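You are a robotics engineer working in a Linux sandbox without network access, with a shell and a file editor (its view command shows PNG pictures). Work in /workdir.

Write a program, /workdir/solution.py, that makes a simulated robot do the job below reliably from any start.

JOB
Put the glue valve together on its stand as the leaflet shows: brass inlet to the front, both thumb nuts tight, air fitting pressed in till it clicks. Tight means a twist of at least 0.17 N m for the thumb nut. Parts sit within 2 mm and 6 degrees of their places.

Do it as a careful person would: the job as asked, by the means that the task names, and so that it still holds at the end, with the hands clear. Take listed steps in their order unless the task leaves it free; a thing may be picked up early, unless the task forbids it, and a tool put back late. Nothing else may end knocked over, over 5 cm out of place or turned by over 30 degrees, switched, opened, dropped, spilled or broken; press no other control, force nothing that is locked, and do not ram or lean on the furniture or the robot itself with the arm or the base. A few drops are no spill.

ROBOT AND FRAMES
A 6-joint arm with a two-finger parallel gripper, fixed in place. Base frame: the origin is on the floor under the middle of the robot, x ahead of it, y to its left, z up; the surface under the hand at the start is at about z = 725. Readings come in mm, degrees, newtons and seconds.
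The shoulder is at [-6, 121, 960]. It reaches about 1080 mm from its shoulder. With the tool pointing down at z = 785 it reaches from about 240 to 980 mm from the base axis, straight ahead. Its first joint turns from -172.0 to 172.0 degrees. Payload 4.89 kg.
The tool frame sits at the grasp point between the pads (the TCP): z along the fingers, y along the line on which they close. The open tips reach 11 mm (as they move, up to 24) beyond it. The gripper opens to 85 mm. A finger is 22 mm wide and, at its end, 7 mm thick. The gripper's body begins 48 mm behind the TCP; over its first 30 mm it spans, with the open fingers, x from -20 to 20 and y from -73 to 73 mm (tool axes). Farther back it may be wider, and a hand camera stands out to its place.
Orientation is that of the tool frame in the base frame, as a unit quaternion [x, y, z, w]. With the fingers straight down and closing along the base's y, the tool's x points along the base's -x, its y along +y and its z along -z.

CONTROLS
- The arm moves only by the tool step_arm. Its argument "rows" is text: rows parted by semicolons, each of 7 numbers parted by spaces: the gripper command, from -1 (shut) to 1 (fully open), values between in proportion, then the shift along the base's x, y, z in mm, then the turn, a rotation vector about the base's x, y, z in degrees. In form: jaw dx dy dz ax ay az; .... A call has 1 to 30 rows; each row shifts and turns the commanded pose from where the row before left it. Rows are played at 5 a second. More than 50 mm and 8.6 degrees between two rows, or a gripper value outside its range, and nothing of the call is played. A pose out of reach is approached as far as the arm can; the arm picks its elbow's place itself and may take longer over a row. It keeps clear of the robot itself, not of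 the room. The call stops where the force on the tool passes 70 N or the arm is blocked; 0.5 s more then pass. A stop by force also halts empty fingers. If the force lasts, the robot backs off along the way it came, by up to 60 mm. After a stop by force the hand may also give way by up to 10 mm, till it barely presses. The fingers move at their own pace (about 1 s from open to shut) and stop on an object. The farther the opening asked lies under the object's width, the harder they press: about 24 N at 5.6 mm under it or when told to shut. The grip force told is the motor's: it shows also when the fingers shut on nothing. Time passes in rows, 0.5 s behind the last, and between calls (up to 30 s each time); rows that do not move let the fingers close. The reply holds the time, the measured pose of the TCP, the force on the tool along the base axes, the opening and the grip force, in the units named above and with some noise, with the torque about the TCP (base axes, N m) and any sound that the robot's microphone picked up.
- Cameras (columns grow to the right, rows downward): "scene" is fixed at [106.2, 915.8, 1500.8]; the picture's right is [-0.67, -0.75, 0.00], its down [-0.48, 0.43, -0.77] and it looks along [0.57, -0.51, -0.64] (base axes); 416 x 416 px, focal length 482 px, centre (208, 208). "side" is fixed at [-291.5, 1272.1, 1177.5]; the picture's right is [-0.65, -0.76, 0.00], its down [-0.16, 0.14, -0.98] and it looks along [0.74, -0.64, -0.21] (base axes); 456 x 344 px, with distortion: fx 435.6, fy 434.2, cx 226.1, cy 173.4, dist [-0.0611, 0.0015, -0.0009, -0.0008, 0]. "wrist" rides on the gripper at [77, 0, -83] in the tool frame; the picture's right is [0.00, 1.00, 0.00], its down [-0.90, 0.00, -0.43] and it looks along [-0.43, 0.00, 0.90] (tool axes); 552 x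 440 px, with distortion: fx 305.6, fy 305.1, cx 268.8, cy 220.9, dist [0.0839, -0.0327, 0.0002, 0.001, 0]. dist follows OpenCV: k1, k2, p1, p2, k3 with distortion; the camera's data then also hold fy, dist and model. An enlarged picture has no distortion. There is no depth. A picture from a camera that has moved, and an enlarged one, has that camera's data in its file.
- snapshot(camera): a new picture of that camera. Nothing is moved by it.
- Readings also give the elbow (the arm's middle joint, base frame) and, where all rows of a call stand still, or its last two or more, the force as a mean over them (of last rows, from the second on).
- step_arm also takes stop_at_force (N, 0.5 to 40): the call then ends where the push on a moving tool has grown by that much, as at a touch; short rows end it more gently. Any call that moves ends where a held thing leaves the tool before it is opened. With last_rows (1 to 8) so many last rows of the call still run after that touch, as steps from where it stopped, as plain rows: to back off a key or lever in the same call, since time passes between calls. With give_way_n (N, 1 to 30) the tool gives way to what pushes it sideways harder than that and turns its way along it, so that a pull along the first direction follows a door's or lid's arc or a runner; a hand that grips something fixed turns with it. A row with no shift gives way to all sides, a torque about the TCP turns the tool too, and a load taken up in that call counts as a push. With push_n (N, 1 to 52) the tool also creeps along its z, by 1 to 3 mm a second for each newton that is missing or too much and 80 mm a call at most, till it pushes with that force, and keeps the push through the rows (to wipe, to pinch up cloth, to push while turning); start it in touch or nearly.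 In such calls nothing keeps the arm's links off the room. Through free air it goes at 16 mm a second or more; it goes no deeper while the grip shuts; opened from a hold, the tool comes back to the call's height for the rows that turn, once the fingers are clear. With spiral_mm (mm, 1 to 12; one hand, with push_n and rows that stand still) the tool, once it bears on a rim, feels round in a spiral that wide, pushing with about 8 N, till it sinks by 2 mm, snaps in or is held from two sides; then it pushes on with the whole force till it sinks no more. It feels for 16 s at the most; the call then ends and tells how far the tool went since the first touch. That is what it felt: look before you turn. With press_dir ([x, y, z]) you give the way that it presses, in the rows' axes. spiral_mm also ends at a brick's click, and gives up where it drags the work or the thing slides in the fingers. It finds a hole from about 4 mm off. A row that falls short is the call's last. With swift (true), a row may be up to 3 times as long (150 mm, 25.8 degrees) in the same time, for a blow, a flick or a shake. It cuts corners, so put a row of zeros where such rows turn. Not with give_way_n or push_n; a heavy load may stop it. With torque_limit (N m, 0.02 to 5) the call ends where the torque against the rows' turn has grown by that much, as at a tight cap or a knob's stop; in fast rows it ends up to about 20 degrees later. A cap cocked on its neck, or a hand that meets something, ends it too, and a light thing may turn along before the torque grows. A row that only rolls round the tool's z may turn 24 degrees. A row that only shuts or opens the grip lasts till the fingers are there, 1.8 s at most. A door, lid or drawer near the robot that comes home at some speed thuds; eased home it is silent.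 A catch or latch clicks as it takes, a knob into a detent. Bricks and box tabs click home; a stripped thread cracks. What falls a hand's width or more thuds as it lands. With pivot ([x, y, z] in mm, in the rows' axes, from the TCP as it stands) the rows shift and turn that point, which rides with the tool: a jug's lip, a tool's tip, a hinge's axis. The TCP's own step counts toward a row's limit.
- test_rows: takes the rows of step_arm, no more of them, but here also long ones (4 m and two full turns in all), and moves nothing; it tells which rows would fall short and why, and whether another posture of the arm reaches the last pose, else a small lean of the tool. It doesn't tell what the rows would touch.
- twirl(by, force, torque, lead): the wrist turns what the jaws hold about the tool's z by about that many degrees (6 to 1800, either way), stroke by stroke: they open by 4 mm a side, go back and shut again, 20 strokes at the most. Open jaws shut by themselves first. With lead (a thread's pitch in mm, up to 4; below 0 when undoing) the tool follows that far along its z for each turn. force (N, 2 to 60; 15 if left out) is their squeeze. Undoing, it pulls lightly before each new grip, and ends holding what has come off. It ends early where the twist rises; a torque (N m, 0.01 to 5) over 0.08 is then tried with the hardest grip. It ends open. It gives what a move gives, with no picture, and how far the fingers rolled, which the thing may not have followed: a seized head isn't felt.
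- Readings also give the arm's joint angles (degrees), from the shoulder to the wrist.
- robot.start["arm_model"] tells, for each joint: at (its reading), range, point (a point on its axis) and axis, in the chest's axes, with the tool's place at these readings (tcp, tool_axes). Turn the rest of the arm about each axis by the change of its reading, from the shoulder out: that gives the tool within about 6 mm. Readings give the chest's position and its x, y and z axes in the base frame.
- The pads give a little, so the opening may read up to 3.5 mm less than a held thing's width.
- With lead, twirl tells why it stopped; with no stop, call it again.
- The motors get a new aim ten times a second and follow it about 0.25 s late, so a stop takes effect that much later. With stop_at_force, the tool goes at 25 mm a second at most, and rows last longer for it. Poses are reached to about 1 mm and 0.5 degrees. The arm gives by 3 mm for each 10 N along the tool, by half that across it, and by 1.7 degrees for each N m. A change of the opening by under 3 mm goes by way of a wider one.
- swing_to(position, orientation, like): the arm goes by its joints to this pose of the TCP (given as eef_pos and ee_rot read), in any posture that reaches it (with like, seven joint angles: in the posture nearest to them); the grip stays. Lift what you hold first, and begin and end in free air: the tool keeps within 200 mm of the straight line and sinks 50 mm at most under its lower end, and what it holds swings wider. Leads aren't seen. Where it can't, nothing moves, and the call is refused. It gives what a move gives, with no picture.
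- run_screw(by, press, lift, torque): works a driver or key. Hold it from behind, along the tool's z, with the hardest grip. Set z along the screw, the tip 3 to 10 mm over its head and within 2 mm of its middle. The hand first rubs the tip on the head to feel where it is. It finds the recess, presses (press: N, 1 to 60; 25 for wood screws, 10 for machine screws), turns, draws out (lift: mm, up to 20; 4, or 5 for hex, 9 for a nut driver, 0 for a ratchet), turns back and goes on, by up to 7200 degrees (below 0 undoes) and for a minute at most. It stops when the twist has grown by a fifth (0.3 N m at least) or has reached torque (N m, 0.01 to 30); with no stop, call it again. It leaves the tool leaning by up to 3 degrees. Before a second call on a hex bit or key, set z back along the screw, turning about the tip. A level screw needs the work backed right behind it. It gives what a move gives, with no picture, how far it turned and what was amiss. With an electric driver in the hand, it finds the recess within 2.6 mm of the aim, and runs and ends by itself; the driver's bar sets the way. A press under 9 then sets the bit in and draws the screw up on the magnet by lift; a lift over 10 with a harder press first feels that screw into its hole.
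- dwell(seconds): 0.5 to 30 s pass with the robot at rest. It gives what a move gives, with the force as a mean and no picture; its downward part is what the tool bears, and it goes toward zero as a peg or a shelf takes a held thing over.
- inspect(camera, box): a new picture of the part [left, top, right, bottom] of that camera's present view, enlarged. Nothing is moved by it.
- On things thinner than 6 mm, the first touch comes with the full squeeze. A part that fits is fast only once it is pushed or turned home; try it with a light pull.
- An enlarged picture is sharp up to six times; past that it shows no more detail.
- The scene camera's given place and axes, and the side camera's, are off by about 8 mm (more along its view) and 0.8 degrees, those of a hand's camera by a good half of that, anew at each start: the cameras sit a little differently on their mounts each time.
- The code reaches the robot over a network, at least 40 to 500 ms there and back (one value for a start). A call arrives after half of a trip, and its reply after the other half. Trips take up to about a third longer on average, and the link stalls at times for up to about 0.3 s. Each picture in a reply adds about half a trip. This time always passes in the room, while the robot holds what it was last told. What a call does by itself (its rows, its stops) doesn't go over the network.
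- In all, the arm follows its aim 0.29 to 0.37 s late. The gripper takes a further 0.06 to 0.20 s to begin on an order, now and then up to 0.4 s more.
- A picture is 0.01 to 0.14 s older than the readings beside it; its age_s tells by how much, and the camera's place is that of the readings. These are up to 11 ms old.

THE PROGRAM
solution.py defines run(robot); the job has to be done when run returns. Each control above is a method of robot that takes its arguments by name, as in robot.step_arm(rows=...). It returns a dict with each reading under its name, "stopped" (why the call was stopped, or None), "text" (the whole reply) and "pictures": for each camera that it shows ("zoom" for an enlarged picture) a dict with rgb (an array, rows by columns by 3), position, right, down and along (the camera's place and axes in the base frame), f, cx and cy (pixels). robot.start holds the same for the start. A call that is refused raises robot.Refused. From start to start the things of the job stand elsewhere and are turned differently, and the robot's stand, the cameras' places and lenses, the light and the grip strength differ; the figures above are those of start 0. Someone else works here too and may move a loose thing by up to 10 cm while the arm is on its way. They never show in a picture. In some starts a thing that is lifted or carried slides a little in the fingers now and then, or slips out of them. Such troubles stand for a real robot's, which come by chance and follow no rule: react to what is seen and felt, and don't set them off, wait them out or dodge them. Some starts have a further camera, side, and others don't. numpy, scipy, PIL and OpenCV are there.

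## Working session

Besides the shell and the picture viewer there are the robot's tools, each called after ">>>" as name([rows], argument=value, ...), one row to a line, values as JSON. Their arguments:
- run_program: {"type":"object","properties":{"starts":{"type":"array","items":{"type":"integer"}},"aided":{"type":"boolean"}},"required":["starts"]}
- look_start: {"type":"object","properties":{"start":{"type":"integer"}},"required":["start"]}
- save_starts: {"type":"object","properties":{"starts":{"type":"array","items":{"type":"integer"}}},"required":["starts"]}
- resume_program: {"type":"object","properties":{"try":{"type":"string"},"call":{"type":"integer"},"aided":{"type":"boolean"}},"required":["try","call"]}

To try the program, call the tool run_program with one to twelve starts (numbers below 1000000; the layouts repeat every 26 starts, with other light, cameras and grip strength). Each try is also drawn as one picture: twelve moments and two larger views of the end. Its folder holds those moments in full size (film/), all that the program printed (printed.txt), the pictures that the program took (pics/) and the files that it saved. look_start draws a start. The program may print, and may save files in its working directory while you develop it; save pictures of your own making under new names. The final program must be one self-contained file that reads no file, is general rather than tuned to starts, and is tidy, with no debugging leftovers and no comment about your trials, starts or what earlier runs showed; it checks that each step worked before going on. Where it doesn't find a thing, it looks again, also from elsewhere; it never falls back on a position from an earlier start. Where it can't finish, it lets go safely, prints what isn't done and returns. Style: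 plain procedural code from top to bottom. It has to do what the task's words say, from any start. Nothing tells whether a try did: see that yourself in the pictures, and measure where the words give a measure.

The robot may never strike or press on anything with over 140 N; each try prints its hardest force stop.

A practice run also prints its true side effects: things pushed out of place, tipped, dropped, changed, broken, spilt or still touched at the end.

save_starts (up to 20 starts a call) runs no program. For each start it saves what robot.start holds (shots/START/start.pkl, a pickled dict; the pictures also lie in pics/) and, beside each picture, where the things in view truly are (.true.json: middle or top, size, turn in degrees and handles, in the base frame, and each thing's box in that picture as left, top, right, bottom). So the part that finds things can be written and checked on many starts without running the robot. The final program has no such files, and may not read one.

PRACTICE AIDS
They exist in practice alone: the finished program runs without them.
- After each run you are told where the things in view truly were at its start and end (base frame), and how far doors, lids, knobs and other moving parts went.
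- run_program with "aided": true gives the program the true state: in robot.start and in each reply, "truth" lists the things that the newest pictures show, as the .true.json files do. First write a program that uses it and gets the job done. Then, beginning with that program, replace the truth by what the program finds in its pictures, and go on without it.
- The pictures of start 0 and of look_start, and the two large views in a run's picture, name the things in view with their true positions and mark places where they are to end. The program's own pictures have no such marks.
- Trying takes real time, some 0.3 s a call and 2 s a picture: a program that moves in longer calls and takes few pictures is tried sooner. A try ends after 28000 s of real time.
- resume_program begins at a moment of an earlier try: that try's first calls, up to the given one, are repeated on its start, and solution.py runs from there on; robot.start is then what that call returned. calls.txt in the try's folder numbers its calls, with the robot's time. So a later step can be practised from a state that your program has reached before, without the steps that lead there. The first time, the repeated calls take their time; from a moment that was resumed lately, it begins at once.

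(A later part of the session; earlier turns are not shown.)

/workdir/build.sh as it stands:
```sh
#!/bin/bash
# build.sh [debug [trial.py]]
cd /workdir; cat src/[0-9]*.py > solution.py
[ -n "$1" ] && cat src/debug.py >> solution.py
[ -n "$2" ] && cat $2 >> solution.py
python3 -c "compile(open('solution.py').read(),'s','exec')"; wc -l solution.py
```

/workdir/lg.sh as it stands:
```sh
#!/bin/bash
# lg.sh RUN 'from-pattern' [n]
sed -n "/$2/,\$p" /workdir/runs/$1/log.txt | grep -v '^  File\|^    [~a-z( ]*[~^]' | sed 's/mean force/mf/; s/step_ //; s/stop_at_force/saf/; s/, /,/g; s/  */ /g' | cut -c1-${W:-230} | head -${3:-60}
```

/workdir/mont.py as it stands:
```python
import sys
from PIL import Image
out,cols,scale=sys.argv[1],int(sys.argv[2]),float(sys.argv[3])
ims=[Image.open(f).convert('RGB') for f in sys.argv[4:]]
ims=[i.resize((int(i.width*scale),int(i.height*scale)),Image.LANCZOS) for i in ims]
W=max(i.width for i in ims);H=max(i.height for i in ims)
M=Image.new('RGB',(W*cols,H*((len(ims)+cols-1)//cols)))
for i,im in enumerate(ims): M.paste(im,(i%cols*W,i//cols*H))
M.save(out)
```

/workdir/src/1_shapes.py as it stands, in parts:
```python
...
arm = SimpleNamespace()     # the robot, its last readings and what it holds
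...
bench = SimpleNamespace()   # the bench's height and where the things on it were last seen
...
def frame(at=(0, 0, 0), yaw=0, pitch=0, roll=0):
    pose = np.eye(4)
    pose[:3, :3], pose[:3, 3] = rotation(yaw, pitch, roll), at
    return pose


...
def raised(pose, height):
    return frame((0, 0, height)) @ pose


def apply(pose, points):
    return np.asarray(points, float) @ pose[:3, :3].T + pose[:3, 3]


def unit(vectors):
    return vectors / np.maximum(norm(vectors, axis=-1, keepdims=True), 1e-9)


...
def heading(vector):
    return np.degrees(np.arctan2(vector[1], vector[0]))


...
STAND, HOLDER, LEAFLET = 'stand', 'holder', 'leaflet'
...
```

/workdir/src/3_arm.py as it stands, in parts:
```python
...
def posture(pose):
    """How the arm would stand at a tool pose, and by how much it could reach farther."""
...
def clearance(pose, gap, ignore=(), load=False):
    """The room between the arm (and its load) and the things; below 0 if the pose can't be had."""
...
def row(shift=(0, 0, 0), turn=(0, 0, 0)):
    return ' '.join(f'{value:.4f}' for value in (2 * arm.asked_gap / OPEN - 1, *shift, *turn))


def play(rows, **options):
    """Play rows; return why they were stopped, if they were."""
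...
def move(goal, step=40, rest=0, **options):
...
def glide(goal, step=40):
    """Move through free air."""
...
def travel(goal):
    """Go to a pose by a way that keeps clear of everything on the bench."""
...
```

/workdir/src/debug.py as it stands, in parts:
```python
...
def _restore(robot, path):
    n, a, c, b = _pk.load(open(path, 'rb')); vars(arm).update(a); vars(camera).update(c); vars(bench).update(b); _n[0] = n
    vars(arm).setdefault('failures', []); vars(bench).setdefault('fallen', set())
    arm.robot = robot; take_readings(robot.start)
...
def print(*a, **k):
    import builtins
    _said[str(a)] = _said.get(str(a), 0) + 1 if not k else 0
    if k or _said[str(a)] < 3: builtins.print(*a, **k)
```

View /workdir/pics/a.png

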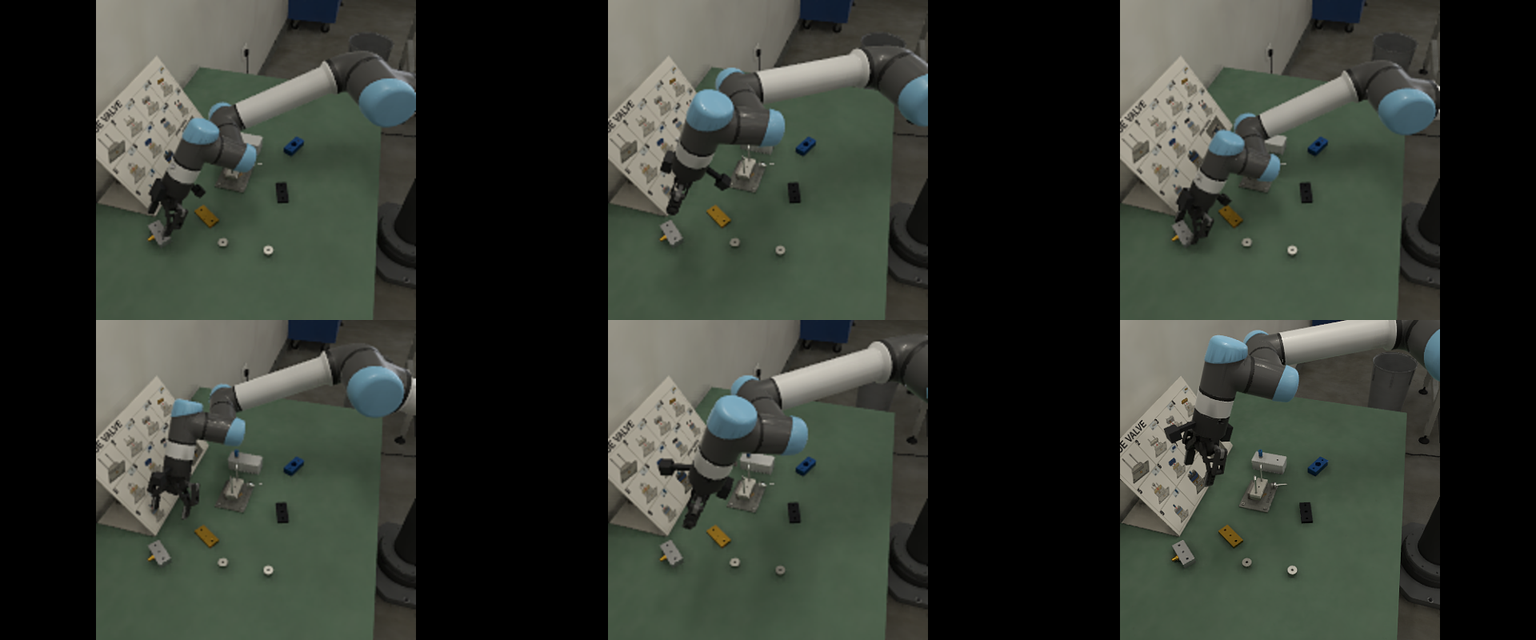

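```bash
cd /workdir && ls runs/019_start3/state* | tr '\n' ' '; cat > trials/probe.py <<'EOF'
def _trial(robot):
    import glob
    f = min(glob.glob('/workdir/runs/019_start3/state*.pkl'), key=lambda f: int(f.split('state')[1][:-4]))
    _restore(robot, f)
    rod = apply(bench.at[STAND], (0, 0, 116))
    def pose_for(o, s, h):
        P = frame((820, 700, 850), 36, 180 - 50)
        for _ in range(8):
            k = posture(P).links; fe = k[3, 0]; side = unit(k[2, 0] - k[2, 1]); out = np.cross(side, (0, 0, 1))
            P = frame(P[:3, 3] + rod - o * out - s * side + (0, 0, h) - fe, heading(out), 180 - 50)
        return P
    move(raised(arm.pose, 100))
    glide(pose_for(0, 0, 220)); 
    for o in (-70, -35, 0, 35):
        res = []
        for s in (-70, -40, 0, 40, 80, 130, 180):
            glide(pose_for(o, s, 100)); hit = None
            if clearance(pose_for(o, s, 100), 85) < 5: res.append('x'); continue
            for h in range(85, 25, -3):
                move(pose_for(o, s, h), 4)
                if 'leant' in arm.reply['text'] or arm.reply['stopped']:
                    hit = round(posture(arm.pose).links[3, 0, 2] - rod[2]), [l for l in arm.reply['text'].split('\n') if 'leant' in l][0][:12]; break
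            glide(pose_for(o, s, 100)); res.append(hit)
        print(o, res)
EOF
./build.sh debug trials/probe.py
```

```text
runs/019_start3/state115.pkl runs/019_start3/state133.pkl runs/019_start3/state148.pkl runs/019_start3/state189.pkl runs/019_start3/state212.pkl runs/019_start3/state251.pkl runs/019_start3/state276.pkl runs/019_start3/state309.pkl runs/019_start3/state341.pkl runs/019_start3/state376.pkl runs/019_start3/state411.pkl runs/019_start3/state448.pkl runs/019_start3/state82.pkl 1586 solution.py
```

>>> resume_program(try="runs/019_start3", call=82, aided=true)

```text
start 3: the program ran to its end; ended at 133 s after 5 calls; force stops 0; side effects: none; picture: runs/024_start3/film.png
truly, at the start (base frame, mm): seat plate middle [771.0, 408.0, 730.0], turned 168.0 degrees; glue chamber middle [725.0, 584.0, 735.0], turned 132.0 degrees; gland plate middle [516.0, 836.0, 730.0], turned 112.0 degrees; air cylinder middle [752.0, 224.0, 736.0], turned 23.0 degrees; cylinder cover middle [424.0, 353.0, 730.0], turned 86.0 degrees; piston needle middle [638.0, 214.0, 734.0], turned 128.0 degrees; thumb nut middle [553.0, 757.0, 733.0], turned 18.0 degrees; thumb nut middle [520.0, 571.0, 733.0], turned 47.0 degrees; air fitting middle [710.0, 300.0, 774.0], turned 0.0 degrees
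truly, at the end (base frame, mm): seat plate middle [771.0, 408.0, 730.0], turned 168.0 degrees; glue chamber middle [725.0, 584.0, 735.0], turned 132.0 degrees; gland plate middle [516.0, 836.0, 730.0], turned 112.0 degrees; air cylinder middle [752.0, 224.0, 736.0], turned 23.0 degrees; cylinder cover middle [424.0, 353.0, 730.0], turned 86.0 degrees; piston needle middle [638.0, 214.0, 734.0], turned 128.0 degrees; thumb nut middle [553.0, 757.0, 733.0], turned 18.0 degrees; thumb nut middle [520.0, 571.0, 733.0], turned 47.0 degrees; air fitting middle [710.0, 300.0, 774.0], turned 0.0 degrees; leaflet middle [933.0, 395.0, 858.0], turned -88.0 degrees
, line 627, in glide
    raise Setback('the arm fell short')
<run_path>.Setback: the arm fell short
```

```bash
cd /workdir && sed -i 's/(-70, -35, 0, 35)/(-50, -25, 0, 30)/' trials/probe.py && ./build.sh debug trials/probe.py
```

```text
1586 solution.py
```

>>> resume_program(try="runs/019_start3", call=82, aided=true)

```text
start 3: the program ran to its end; ended at 200 s after 60 calls; force stops 0; side effects: valve leaflet is still touched; picture: runs/025_start3/film.png
truly, at the start (base frame, mm): seat plate middle [771.0, 408.0, 730.0], turned 168.0 degrees; glue chamber middle [725.0, 584.0, 735.0], turned 132.0 degrees; gland plate middle [516.0, 836.0, 730.0], turned 112.0 degrees; air cylinder middle [752.0, 224.0, 736.0], turned 23.0 degrees; cylinder cover middle [424.0, 353.0, 730.0], turned 86.0 degrees; piston needle middle [638.0, 214.0, 734.0], turned 128.0 degrees; thumb nut middle [553.0, 757.0, 733.0], turned 18.0 degrees; thumb nut middle [520.0, 571.0, 733.0], turned 47.0 degrees; air fitting middle [710.0, 300.0, 774.0], turned 0.0 degrees
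truly, at the end (base frame, mm): seat plate middle [771.0, 408.0, 730.0], turned 168.0 degrees; glue chamber middle [725.0, 584.0, 735.0], turned 132.0 degrees; gland plate middle [516.0, 836.0, 730.0], turned 112.0 degrees; air cylinder middle [752.0, 224.0, 736.0], turned 23.0 degrees; cylinder cover middle [424.0, 353.0, 730.0], turned 86.0 degrees; piston needle middle [638.0, 214.0, 734.0], turned 128.0 degrees; thumb nut middle [553.0, 757.0, 733.0], turned 18.0 degrees; thumb nut middle [520.0, 571.0, 733.0], turned 47.0 degrees; air fitting middle [710.0, 300.0, 774.0], turned 0.0 degrees; leaflet middle [975.0, 256.0, 869.0], turned -90.0 degrees
, line 627, in glide
    raise Setback('the arm fell short')
<run_path>.Setback: the arm fell short
```

```bash
cd /workdir && grep leant runs/025_start3/log.txt | cut -c1-200 | head -5; python3 - <<'EOF'
s=open('/workdir/trials/probe.py').read()
s=s.replace('''            glide(pose_for(o, s, 100)); hit = None
            if clearance(pose_for(o, s, 100), 85) < 5: res.append('x'); continue
''','''            st = bench.at.pop(STAND); ok = min(clearance(pose_for(o, s, h), 85) for h in (100, 35)) > 12; bench.at[STAND] = st
            if not ok: res.append('x'); continue
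            travel(pose_for(o, s, 100)); hit = None
''').replace("(-70, -40, 0, 40, 80, 130, 180)","(-85, -70, -50, -22, 22, 50, 75)").replace("if 'leant' in arm.reply['text'] or","if 'leant' in arm.reply['text'] and 'so far' not in arm.reply['text'] or arm.pose[2,3]-pose_for(o,s,h)[2,3]>1.8 or").replace(", [l for l in arm.reply['text'].split('\\n') if 'leant' in l][0][:12]; break","; break").replace("range(85, 25, -3)","range(79, 25, -3)").replace("glide(pose_for(o, s, 100)); res","glide(pose_for(o, s, 100)); play([row()]); res")
open('/workdir/trials/probe.py','w').write(s)
EOF
./build.sh debug trials/probe.py
```

```text
      #121 step_ 1x d[-0.3  0.1 -3.4]  -> [794.5, 763.5, 812.1] F[-0.3, -0.5, -0.7] T[0.02, 0.0, -0.02] gap85.4 g0.0  the forearm leant on something, up to 10 N
      #122 step_ 3x d[-0.4 -0.4 50.1]  -> [793.0, 763.5, 857.7] F[0.0, 0.5, 0.0] T[0.02, 0.0, 0.0] gap85.4 g0.1  the forearm leant on something, up to 13 N
      #136 step_ 1x d[ 0.   0.  -3.1]  -> [835.2, 724.2, 812.7] F[0.6, 0.0, 0.7] T[0.01, -0.01, 0.02] gap85.4 g0.0  the forearm leant on something, up to 6 N
      #137 step_ 3x d[-0.7 -0.5 49.5]  -> [833.7, 723.3, 859.9] F[-0.6, -0.8, 0.8] T[0.04, -0.03, 0.01] gap85.4 g0.0  the forearm leant on something, up to 8 N
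1587 solution.py
```

>>> resume_program(try="runs/019_start3", call=82, aided=true)

```text
start 3: the program ran to its end; ended at 494 s after 304 calls; force stops 0; side effects: none; picture: runs/026_start3/film.png
truly, at the start (base frame, mm): seat plate middle [771.0, 408.0, 730.0], turned 168.0 degrees; glue chamber middle [725.0, 584.0, 735.0], turned 132.0 degrees; gland plate middle [516.0, 836.0, 730.0], turned 112.0 degrees; air cylinder middle [752.0, 224.0, 736.0], turned 23.0 degrees; cylinder cover middle [424.0, 353.0, 730.0], turned 86.0 degrees; piston needle middle [638.0, 214.0, 734.0], turned 128.0 degrees; thumb nut middle [553.0, 757.0, 733.0], turned 18.0 degrees; thumb nut middle [520.0, 571.0, 733.0], turned 47.0 degrees; air fitting middle [710.0, 300.0, 774.0], turned 0.0 degrees
truly, at the end (base frame, mm): seat plate middle [771.0, 408.0, 730.0], turned 168.0 degrees; glue chamber middle [725.0, 584.0, 735.0], turned 132.0 degrees; gland plate middle [516.0, 836.0, 730.0], turned 112.0 degrees; air cylinder middle [752.0, 224.0, 736.0], turned 23.0 degrees; cylinder cover middle [424.0, 353.0, 730.0], turned 86.0 degrees; piston needle middle [638.0, 214.0, 734.0], turned 128.0 degrees; thumb nut middle [553.0, 757.0, 733.0], turned 18.0 degrees; thumb nut middle [520.0, 571.0, 733.0], turned 47.0 degrees; air fitting middle [710.0, 300.0, 774.0], turned 0.0 degrees; leaflet middle [933.0, 395.0, 858.0], turned -88.0 degrees
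-50 [None, None, 44, 53, 'x', 'x', 'x']
-25 [None, None, 49, 61, 'x', 'x', 'x']
0 [None, None, 51, 64, 60, 'x', 'x']
30 [None, None, 33, 51, 65, 'x', 'x']
```

```bash
cd /workdir && for r in 13 8; do W=140 ./lg.sh 023_start$r 'advance (air fitting' 900| grep 'best_grasp\|in hand\|!!\|measure (\|put_fit' | sed -n '4,15p'; echo; done; python3 mont.py pics/a.png 4 .9 runs/023_start13/o0{77,79,81,82}.jpg $(for n in $(./lg.sh 023_start8 'advance (air fitting' 900 | grep 'in hand' | grep -o ' o[0-9]*' | tr -d ' o' | head -4); do printf "runs/023_start8/o%03d.jpg " $n; done)
```

```text
 in hand o72 [-28.1 0.0 8.8 | z-179.7 x-0.1 y-21.9] was [-20.1 0.6 6.7 | z-179.9 x-0.3 y-34.8] 0.44
 measure (air fitting) = False
 measure (air fitting) = True
 best_grasp (air fitting) = grasp[818.7 58.1 751.0 | z-90.1 x0.0 y180.0] w13.6 gap29.6 direct=False cost50 spare165
 in hand o82 [23.2 -0.3 18.7 | z-0.3 x-0.0 y-89.1] was [23.8 0.0 18.8 | z-0.0 x-0.0 y-90.2] 0.54
 measure (air fitting) = True
 best_grasp (air fitting) = grasp[817.5 49.5 751.0 | z-90.4 x0.0 y-180.0] w13.6 gap29.6 direct=False cost50 spare167
 in hand o88 [22.2 -0.3 17.9 | z-0.3 x-0.4 y-89.7] was [22.7 -0.4 17.6 | z-0.1 x-0.5 y-90.2] 0.52
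 measure (air fitting) = True
 best_grasp (air fitting) = grasp[817.8 50.4 751.0 | z-90.5 x0.0 y-180.0] w13.6 gap29.6 direct=False cost50 spare166
 in hand o94 [22.8 -0.2 19.7 | z-0.2 x-0.5 y-88.9] was [23.8 -0.1 19.5 | z-0.2 x-0.5 y-90.0] 0.54
 measure (air fitting) = True

 in hand o72 [23.1 0.0 3.1 | z-139.2 x20.5 y21.1] was [20.8 -1.1 9.9 | z-145.0 x30.0 y35.4] 0.81
 measure (air fitting) = False
 measure (air fitting) = True
 best_grasp (air fitting) = grasp[785.7 36.4 751.0 | z-31.7 x0.0 y-180.0] w13.6 gap29.6 direct=False cost50 spare200
 in hand o80 [-23.9 0.2 18.5 | z179.9 x-0.3 y-91.0] was [-23.8 1.2 18.7 | z-179.8 x-0.2 y-90.2] 0.71
 measure (air fitting) = True
 best_grasp (air fitting) = grasp[773.1 44.8 751.0 | z-29.7 x0.0 y-180.0] w13.6 gap29.6 direct=False cost50 spare212
 in hand o86 [-24.1 0.2 19.4 | z179.7 x-0.2 y-90.9] was [-24.2 1.2 19.5 | z180.0 x-0.2 y-90.2] 0.71
 measure (air fitting) = True
 best_grasp (air fitting) = grasp[773.3 42.8 751.0 | z-30.3 x0.0 y-180.0] w13.6 gap29.6 direct=False cost50 spare212
 in hand o92 [-24.1 0.2 16.9 | z179.8 x-0.4 y-91.1] was [-23.9 1.6 17.2 | z179.9 x-0.4 y-90.1] 0.71
 measure (air fitting) = True
```

View /workdir/pics/a.png

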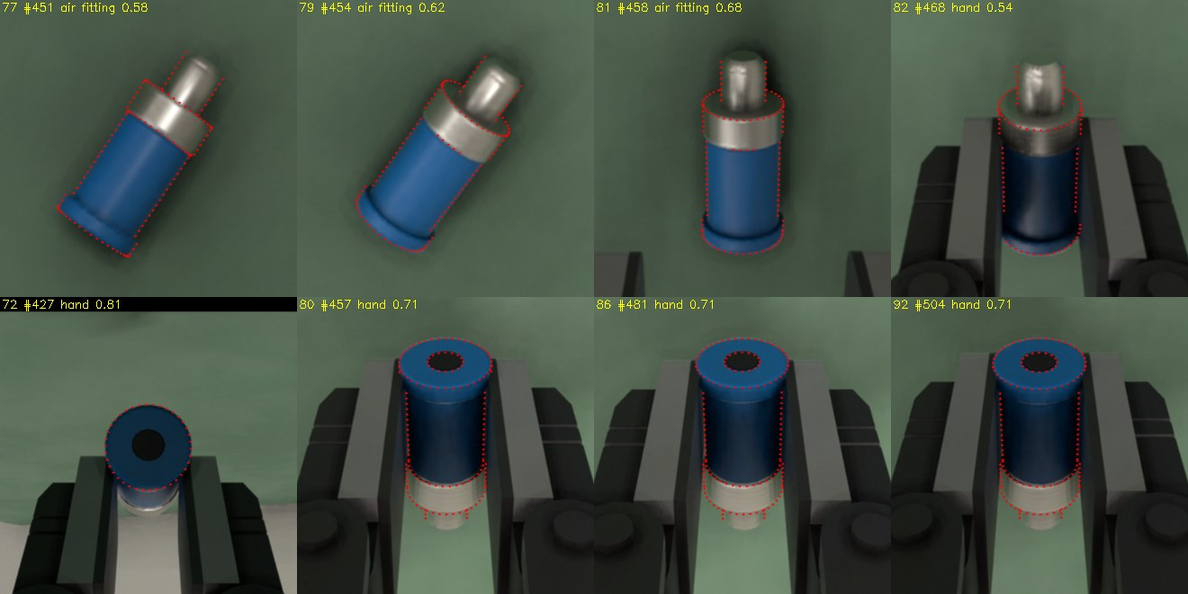

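```bash
cd /workdir && ls && wc -l src/*.py && cat build.sh && cat src/1_shapes.py
```

```text
bak
build.sh
dev
lg.sh
mont.py
ov.sh
pics
runs
shots
show_starts.py
solution.py
src
start0
trials
  229 src/1_shapes.py
  239 src/2_vision.py
  547 src/3_arm.py
  458 src/4_job.py
   89 src/debug.py
 1562 total
#!/bin/bash
# build.sh [debug [trial.py]]
cd /workdir; cat src/[0-9]*.py > solution.py
[ -n "$1" ] && cat src/debug.py >> solution.py
[ -n "$2" ] && cat $2 >> solution.py
python3 -c "compile(open('solution.py').read(),'s','exec')"; wc -l solution.py
"""Put the glue valve together on its stand.

The hand camera surveys the bench and is calibrated on the stand. Each part is then
found by fitting its edges in pictures, gripped, measured again in the fingers, set in
its place by feel and checked. Lengths are in mm, angles in degrees, poses are 4 x 4.
"""
from functools import cache
from itertools import permutations, product
from types import SimpleNamespace

import cv2
import numpy as np
from numpy.linalg import inv, norm
from scipy.optimize import least_squares
from scipy.spatial import KDTree
from scipy.spatial.transform import Rotation


class Setback(Exception):
    """A step did not work, and may be tried again."""


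class DeadEnd(Exception):
    """The job cannot be finished."""


arm = SimpleNamespace()     # the robot, its last readings and what it holds
camera = SimpleNamespace()  # the hand camera's lens, mount and colours
bench = SimpleNamespace()   # the bench's height and where the things on it were last seen


# ---------------------------------------------------------------- poses

@cache
def rotation(yaw, pitch, roll):
    return Rotation.from_euler('ZYX', [yaw, pitch, roll], degrees=True).as_matrix()


def frame(at=(0, 0, 0), yaw=0, pitch=0, roll=0):
    pose = np.eye(4)
    pose[:3, :3], pose[:3, 3] = rotation(yaw, pitch, roll), at
    return pose


def nudge(six):
    """The pose given by a shift and a rotation vector."""
    pose = frame(six[:3])
    pose[:3, :3] = Rotation.from_rotvec(six[3:], degrees=True).as_matrix()
    return pose


def raised(pose, height):
    return frame((0, 0, height)) @ pose


def apply(pose, points):
    return np.asarray(points, float) @ pose[:3, :3].T + pose[:3, 3]


def unit(vectors):
    return vectors / np.maximum(norm(vectors, axis=-1, keepdims=True), 1e-9)


def wrap(angle):
    return (angle + 180) % 360 - 180


def heading(vector):
    return np.degrees(np.arctan2(vector[1], vector[0]))


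def lean(vector):
    """The angle between a unit vector and straight up."""
    return np.degrees(np.arccos(np.clip(vector[2], -1, 1)))


def tipping(first, second):
    """The rotation vector that takes one direction into another."""
    axis = np.cross(first, second)
    return unit(axis) * np.degrees(np.arctan2(norm(axis), np.dot(first, second)))


def turn_between(first, second):
    return Rotation.from_matrix(second[:3, :3] @ first[:3, :3].T).as_rotvec(degrees=True)


# ---------------------------------------------------------------- shapes

def box(x, y, z, colour=None, within=np.eye(4)):
    spans = np.array([x, y, z], float)
    return SimpleNamespace(round=False, pose=within @ frame(spans.mean(1)),
                           half=abs(spans[:, 1] - spans[:, 0]) / 2, colour=colour)


def cylinder(radius, z, colour=None, within=np.eye(4)):
    solid = box((-radius, radius), (-radius, radius), z, colour, within)
    solid.round = True
    return solid


def line(start, end, spacing):
    """Points along an edge, each with the edge's direction."""
    count = int(norm(end - start) / spacing) + 1
    points = start + (np.arange(count)[:, None] + .5) / count * (end - start)
    return np.stack([points, np.tile(unit(end - start), (count, 1))], 1)


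def circle(centre, radius, spacing):
    angles = np.linspace(0, 2 * np.pi, max(16, int(2 * np.pi * radius / spacing)), endpoint=False)
    out = np.c_[np.cos(angles), np.sin(angles), 0 * angles]
    return np.stack([centre + radius * out, np.cross([0, 0, 1], out)], 1)


def moved_edges(pose, edges):
    return edges @ pose[:3, :3].T + [pose[:3, 3], (0, 0, 0)]


def solid_edges(solid, spacing):
    """A box's edges, or a cage round a cylinder."""
    if solid.round:
        edges = [circle((0, 0, end * solid.half[2]), solid.half[0], spacing) for end in (-1, 1)]
        edges += [line(a, b, spacing) for a, b in zip(edges[0][::2, 0], edges[1][::2, 0])]
    else:
        corners = np.array(list(product((-1, 1), repeat=3)))
        edges = [line(a * solid.half, b * solid.half, spacing)
                 for a in corners for b in corners if (a != b).sum() == 1 and b.sum() > a.sum()]
    return moved_edges(solid.pose, np.concatenate(edges))


def cage(solids, spacing):
    return np.concatenate([solid_edges(solid, spacing)[:, 0] for solid in solids])


def shape(solids, rings, spacing, repeats=360):
    """Solids, rings (x, y, z, radius) on their faces, and the turn after which it looks alike."""
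    edges = [solid_edges(solid, spacing) for solid in solids if not solid.round]
    edges += [circle(ring[:3], ring[3], spacing) for ring in rings]
    hull = cage(solids, 4)
    middle = (hull.min(0) + hull.max(0)) / 2
    return SimpleNamespace(solids=solids, edges=np.concatenate(edges), spacing=spacing, hull=hull,
                           repeats=repeats, middle=middle, radius=norm(hull - middle, axis=1).max())


def plate(height, colour, bore, inlet=()):
    holes = [(0, y, z, radius) for z in (0, height)
             for y, radius in ((-ROD_Y, 3.55), (0, bore), (ROD_Y, 3.55))]
    return shape([box((-17, 17), (-37, 37), (0, height), colour), *inlet], holes, 2.5,
                 360 if inlet else 180)


def distance(solids, pose, points):
    """How far each point lies outside the solids (below 0: inside)."""
    nearest = np.full(np.shape(points)[:-1], np.inf)
    for solid in solids:
        x, y, z = np.moveaxis(abs(apply(inv(pose @ solid.pose), points)), -1, 0)
        if solid.round:
            over = np.array([np.hypot(x, y) - solid.half[0], z - solid.half[2]])
        else:
            over = np.array([x - solid.half[0], y - solid.half[1], z - solid.half[2]])
        outside = np.sqrt((np.maximum(over, 0) ** 2).sum(0))
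        nearest = np.minimum(nearest, outside + np.minimum(over.max(0), 0))
    return nearest


# A part's origin is under its middle as it sits in the valve. The stand's is on the bench,
# midway between its rods. The front is toward -x.
ROD_Y, ROD_TOP = 26, 116
TIGHT = .17
SEAT, CHAMBER, GLAND, NEEDLE, CYLINDER, COVER, FITTING = (
    'seat plate', 'glue chamber', 'gland plate', 'piston needle', 'air cylinder',
    'cylinder cover', 'air fitting')
NUTS = ('first thumb nut', 'second thumb nut')
PLATES = (SEAT, CHAMBER, GLAND, CYLINDER, COVER)
PINS = (NEEDLE, FITTING)
STAND, HOLDER, LEAFLET = 'stand', 'holder', 'leaflet'
SCREWS = list(product((-33.2, 38.3), (-48.3, 48.3)))
INLET = frame((-17, 0, 10), pitch=-90)
NUT = shape([cylinder(12.5, (5, 16), 'grey'), cylinder(7, (0, 5))],
            [(0, 0, 16, 3.4), (0, 0, 16, 12.5), (0, 0, 5, 12.5), (0, 0, 0, 7), (0, 0, 0, 3.4)], 1.5, 0)
SHAPES = {
    SEAT: plate(10, 'grey', 2.6),
    CHAMBER: plate(20, 'grey', 2.7, [cylinder(6, (0, 5), None, INLET),
                                     cylinder(4.5, (5, 18), 'brass', INLET)]),
    GLAND: plate(10, 'brass', 2.6),
    NEEDLE: shape([cylinder(9.5, (37.5, 51.5)), cylinder(2, (4.5, 36)), cylinder(7.8, (36, 53)),
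                   cylinder(.7, (0, 1))],
                  [(0, 0, 36, 8.2), (0, 0, 42.7, 9.55), (0, 0, 45.4, 9.55), (0, 0, 53, 7.8)], 1.2, 0),
    CYLINDER: plate(22, 'blue', 10.3),
    COVER: plate(10, 'black', 4.3),
    NUTS[0]: NUT,
    NUTS[1]: NUT,
    FITTING: shape([cylinder(6.8, (14.7, 32.8), 'blue'), cylinder(7.8, (32.8, 36)),
                    cylinder(7.3, (8.6, 14.7)), cylinder(4, (0, 8.6))],
                   [(0, 0, 36, 3), (0, 0, 36, 7.8), (0, 0, 14.7, 6.85), (0, 0, 8.6, 7.3)], 1.2, 0),
    STAND: shape([box((-44, 48.8), (-59, 59), (0, 5.3), 'grey'), box((-16.9, 16.9), (-37, 37), (24, 35.3)),
                  box((16.5, 31), (-24.9, 24.9), (5.3, 33.3)),
                  *[cylinder(2.9, (35.3, ROD_TOP - 1), None, frame((0, y, 0))) for y in (-ROD_Y, ROD_Y)],
                  *[cylinder(5, (5.3, 8.3), None, frame((x, y, 0))) for x, y in SCREWS]],
                 [(x, y, 8.3, radius) for x, y in SCREWS for radius in (2, 5)], 4),
    HOLDER: shape([box((-55, 55), (-25, 25), (0, 40), 'grey')], [(-30, 0, 40, 2.8)], 4),
    LEAFLET: shape([box((0, 305), (-215, 215), (-170, 4), None, frame(pitch=-62))], [], 50),
}
# The order of work, and each part's place on the stand.
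PLACES = {SEAT: (0, 0, 36), CHAMBER: (0, 0, 46), GLAND: (0, 0, 66), NEEDLE: (0, 0, 40),
          CYLINDER: (0, 0, 76), COVER: (0, 0, 98), NUTS[0]: (0, ROD_Y, 108),
          NUTS[1]: (0, -ROD_Y, 108), FITTING: (0, 0, 99)}
IN_HOLDER = frame((30, 0, 31))


def on_floor(name, pose, spot):
    """A pose shifted so that the thing's middle is over a spot and its lowest point level with it."""
    form = SHAPES[name]
    foot = np.r_[apply(pose, form.middle)[:2], apply(pose, form.hull)[:, 2].min()]
    return frame(spot - foot) @ pose


def ways_to_lie(name):
    """The ways in which a thing can rest, each with the quarter turns that it is from ready."""
    if name in PINS:
        return [(0, frame(pitch=90)), (1, frame(pitch=180))] + [(0, frame())] * (name == FITTING)
    ways = [(0, frame()), (1, frame(pitch=90)), (2, frame(pitch=180))]
    return ways[:3 if name in NUTS else 2 if name in PLATES else 1]


def face_up(name, pose):
    """A plate's two faces are alike, so the upper one counts as its top."""
    if name in PLATES and pose[2, 2] < 0:
        return pose @ frame((0, 0, 2 * SHAPES[name].middle[2]), roll=180)
    return pose
```

```bash
cd /workdir && cat src/2_vision.py
```

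```text
# ---------------------------------------------------------------- pictures

def aimed(picture, pose):
    """The picture as taken from this camera pose."""
    return SimpleNamespace(**{**vars(picture), 'pose': pose, 'eye': pose[:3, 3]})


def mounted(picture):
    return aimed(picture, picture.tool @ camera.mount)


def project(picture, points):
    local = apply(inv(picture.pose), points)
    return local[..., :2] / np.maximum(local[..., 2:], 1) * picture.f + picture.centre


def cast(picture, points, height):
    """Where the camera's rays through the points meet a level plane."""
    rays = points - picture.eye
    return picture.eye + rays * (height - picture.eye[2]) / np.minimum(rays[..., 2:], -1e-3)


def unproject(picture, pixels, height):
    flat = (np.asarray(pixels, float) - picture.centre) / picture.f
    return cast(picture, apply(picture.pose, np.insert(flat, 2, 1, axis=-1)), height)


def inside(picture, pixels, border=2):
    return ((pixels > border) & (pixels < np.array(picture.rgb.shape[1::-1]) - 1 - border)).all(-1)


def sample(image, pixels):
    return cv2.remap(image, pixels.astype(np.float32), None, cv2.INTER_LINEAR,
                     borderMode=cv2.BORDER_REPLICATE)


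def tints(rgb):
    """Greenness, blueness and brightness, on a logarithmic scale."""
    red, green, blue = np.moveaxis(np.log(rgb + 8), -1, 0)
    return np.array([green - (red + blue) / 2, blue - red, green])


def learn_bench_colour(pictures):
    found = np.concatenate([tints(picture.rgb[::4, ::4]).reshape(3, -1) for picture in pictures], 1)
    camera.bench_tints = np.median(found[:, found[0] >= np.percentile(found[0], 50)], axis=1)


def colours(rgb):
    green, blue, light = tints(rgb)
    blue, light = blue - camera.bench_tints[1], light - camera.bench_tints[2]
    plain = abs(blue) < .45
    on_bench = plain & (green > .55 * camera.bench_tints[0])
    return {'bench': on_bench, 'blue': blue >= .45, 'brass': blue <= -.45,
            'black': plain & ~on_bench & (light < -.35), 'grey': plain & ~on_bench & (light > -.45)}


def edge_field(image):
    """For each pixel the doubled angle of its edge, as a vector of length 0 (flat) to 1."""
    dx, dy = (cv2.Sobel(image, cv2.CV_32F, i, 1 - i, scale=1 / 8) for i in (1, 0))
    xx, yy, xy = (dx * dx).sum(2), (dy * dy).sum(2), (dx * dy).sum(2)
    return np.dstack([yy - xx, -2 * xy]) / (xx + yy + 12)[..., None]


def doubled(directions):
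    x, y = unit(directions).T
    return np.c_[x * x - y * y, 2 * x * y]


# ---------------------------------------------------------------- fitting shapes to pictures

def hidden(solids, pose, points, eye, steps=np.geomspace(.5, 80, 12)):
    rays = points[:, None] + unit(eye - points)[:, None] * steps[:, None]
    return distance(solids, pose, rays).min(1) < -.03


def visible_edges(picture, form, pose):
    """The edges and outlines of a shape that the camera sees, in the base frame."""
    edges = [form.edges]
    for solid in form.solids:
        eye = apply(inv(pose @ solid.pose), picture.eye)
        radius, length = solid.half[0], solid.half * (0, 0, 1)
        if solid.round and norm(eye[:2]) > radius + .15 * abs(eye[2]):
            for side in (-1, 1):
                angle = np.arctan2(eye[1], eye[0]) + side * np.arccos(radius / norm(eye[:2]))
                rim = radius * np.array([np.cos(angle), np.sin(angle), 0])
                edges.append(moved_edges(solid.pose, line(rim - length, rim + length, form.spacing)))
    edges = moved_edges(pose, np.concatenate(edges))
    edges = edges[~hidden(form.solids, pose, edges[:, 0], picture.eye)]
    for solids, place in picture.blinds:
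        edges = edges[~hidden(solids, place, edges[:, 0], picture.eye, np.arange(1, 120, 4.))]
    return edges


def search(picture, form, poses, reach, cell, plane=np.eye(4)):
    """Slide each pose in a plane by up to reach; return the score and pose that match best."""
    seen = [moved_edges(inv(plane), visible_edges(picture, form, pose)) for pose in poses]
    if min(map(len, seen)) < 10:
        return 0, poses[0]
    blur = .5 * cell * picture.f / norm(picture.eye - poses[0][:3, 3])
    picture = aimed(picture, inv(plane) @ picture.pose)
    height = np.median(seen[0][:, 0, 2])
    flat = [cast(picture, edges[:, 0], height)[:, :2] for edges in seen]
    low, high = np.concatenate(flat).min(0), np.concatenate(flat).max(0)
    slack = int(reach / cell) + 1
    columns, rows = np.minimum((high - low) / cell + 2, 600).astype(int)
    x, y = np.meshgrid(np.arange(-slack, columns + slack), np.arange(-slack, rows + slack))
    plan = np.dstack([low[0] + x * cell, low[1] + y * cell, np.full(x.shape, height)])
    pixels = project(picture, plan)
    field = edge_field(sample(cv2.GaussianBlur(picture.rgb, (0, 0), blur), pixels))
    field *= sample(picture.unexplained, pixels)[..., None]
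    best = 0, poses[0]
    for pose, edges, points in zip(poses, seen, flat):
        ahead = cast(picture, edges[:, 0] + .1 * edges[:, 1], height)[:, :2]
        column, row = np.minimum(np.rint((points - low) / cell), (columns - 1, rows - 1)).astype(int).T
        template = np.zeros((rows, columns, 2), np.float32)
        np.add.at(template, (row, column), doubled(ahead - points) / len(points))
        _, score, _, at = cv2.minMaxLoc(cv2.matchTemplate(field, template, cv2.TM_CCORR))
        if score > best[0]:
            best = score, frame(plane[:3, :2] @ (np.array(at) - slack) * cell) @ pose
    return best


def match_edges(picture, edges, reach):
    """Look across each edge for the picture's own; return pixels, normals (mm/px) and weights."""
    pixels = project(picture, edges[:, 0])
    along = unit(project(picture, edges[:, 0] + .1 * edges[:, 1]) - pixels)
    across = along[:, ::-1] * (-1, 1)
    scale = picture.f / norm(edges[:, 0].mean(0) - picture.eye)
    span = max(reach * scale, 1.5)
    offsets = np.arange(-int(2 * span) - 3, int(2 * span) + 4) / 2
    track = pixels[:, None] + offsets[:, None] * across[:, None]
    profile = sum(sample(picture.rgb, track + k * along[:, None]) for k in (-1.2, 0, 1.2)) / 3
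    slope = norm(profile[:, 4:] - profile[:, :-4], axis=2) / 2
    before, here, after, offsets = slope[:, :-2], slope[:, 1:-1], slope[:, 2:], offsets[3:-3]
    merit = np.sqrt(here) * ((here >= before) & (here > after)) * np.exp(-(offsets / span) ** 2)
    pick = np.arange(len(edges)), merit.argmax(1)
    bend = np.maximum(2 * here - before - after, 1e-6)[pick]
    offset = offsets[pick[1]] + np.clip((after - before)[pick] / bend, -1, 1) / 4
    weight = (merit[pick] > 0) * inside(picture, pixels) * here[pick] ** 2 / (here[pick] ** 2 + 16)
    return pixels + offset[:, None] * across, across / scale, weight


def agreement(picture, form, pose):
    """The share of a shape's edges that the picture shows."""
    edges = visible_edges(picture, form, pose)
    if len(edges) < 10:
        return 0
    pixels = project(picture, edges[:, 0])
    along = project(picture, edges[:, 0] + .1 * edges[:, 1]) - pixels
    found = sample(edge_field(picture.rgb), pixels[None])[0]
    return ((found * doubled(along)).sum(1) * inside(picture, pixels)).mean()


def refine(pictures, form, pose, freedom, axes=np.eye(4), reaches=(2.5, 2, 1.5, 1, .7, .5)):
    """Pull a pose onto the pictures' edges. freedom: its likely error along and about the axes."""
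    pivot = axes.copy()
    pivot[:3, 3] = apply(pose, form.middle)
    local = inv(pivot) @ pose
    change = np.zeros(6)
    for reach in reaches:
        pose = pivot @ nudge(change) @ local
        tries = [pivot @ nudge(change + step) @ local @ inv(pose) for step in .01 * np.eye(6)]
        matches = []
        for picture in pictures:
            edges = visible_edges(picture, form, pose)
            if len(edges) >= 10:
                pixels, across, weight = match_edges(picture, edges, reach)
                misses = [((project(picture, apply(trial, edges[:, 0])) - pixels) * across).sum(1)
                          for trial in (np.eye(4), *tries)]
                matches.append(np.array([weight, *misses]))
        if not matches:
            return 0, pose
        weight, miss, *nudged = np.concatenate(matches, 1)
        slopes = (np.array(nudged) - miss) / .01
        stiffness = (.5 * reach / np.array(freedom)) ** 2
        step = np.zeros(6)
        for _ in range(5):
            pull = slopes * weight / (1 + ((miss + step @ slopes) / (.3 * reach)) ** 2)
            step = -np.linalg.solve(pull @ slopes.T + np.diag(stiffness), pull @ miss + stiffness * change)
        change += step
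    pose = pivot @ nudge(change) @ local
    return np.mean([agreement(picture, form, pose) for picture in pictures]), pose


def right_colour(picture, form, pose):
    spread = np.array(list(product((-.65, -.3, .3, .65), repeat=3)))
    for solid in form.solids:
        if solid.colour:
            points = apply(pose @ solid.pose, spread * solid.half)
            if colours(sample(picture.rgb, project(picture, points)[None]))[solid.colour].mean() < .35:
                return False
    return True


def resting_poses(name, spot, fallen):
    """The poses in which a thing may lie over a spot, in groups that differ by their turn alone."""
    form, groups = SHAPES[name], []
    for _, tipped in ways_to_lie(name)[:None if fallen or name == NEEDLE else 1]:
        on_side = abs(tipped[2, 2]) < .5
        yaws = range(0, 360 if on_side and not form.repeats else max(form.repeats, 1), 5)
        poses = [on_floor(name, frame(yaw=yaw) @ tipped, np.r_[spot[:2], bench.z]) for yaw in yaws]
        groups += [poses[:36], poses[36:]] if name == CHAMBER else [poses]
    return groups


ON_BENCH, ANYHOW = (9, 9, .005, .02, .02, 9), (9, 9, 5, 9, 9, 9)
WIDE = (3, 3, 2, 2, 1.5, 1, .7, .5)
LEAST_AREA = {SEAT: 1700, CHAMBER: 1700, GLAND: 1700, CYLINDER: 1500, COVER: 1500, NUTS[0]: 300,
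              NUTS[1]: 300, NEEDLE: 100, FITTING: 120, STAND: 7000, HOLDER: 4000}


def sightings(picture, names):
    """Try the named things on each patch that stands out from the bench."""
    masks = colours(picture.rgb)
    patches = cv2.morphologyEx((~masks['bench']).astype(np.uint8), cv2.MORPH_CLOSE, np.ones((5, 5)))
    count, labels, stats, _ = cv2.connectedComponentsWithStats(patches)
    found = []
    for label in range(1, count):
        left, top, width, height, _ = stats[label]
        corners = unproject(picture, list(product((left, left + width), (top, top + height))), bench.z + 10)
        spot, extent = corners.mean(0), norm(corners[3] - corners[0]) / 2
        pixel_area = norm(np.cross(corners[3] - corners[0], corners[2] - corners[1])) / 2 / width / height
        if stats[label, 4] * pixel_area > 32000 or extent > 220:
            continue
        for name in names:
            form = SHAPES[name]
            area = masks[form.solids[0].colour or 'grey'][labels == label].sum() * pixel_area
            if area < LEAST_AREA[name] / (4 if name in bench.fallen else 1):
                continue
            for poses in resting_poses(name, spot, name in bench.fallen):
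                cell = np.clip(form.radius / 30, .8, 2)
                score, pose = search(picture, form, poses, max(extent - form.radius / 2, 22), cell)
                if score > .25:
                    score, pose = refine([picture], form, pose, ON_BENCH, reaches=(2.5, 1.5, 1))
                    if right_colour(picture, form, pose):
                        found.append((score, name, pose))
    return found
```

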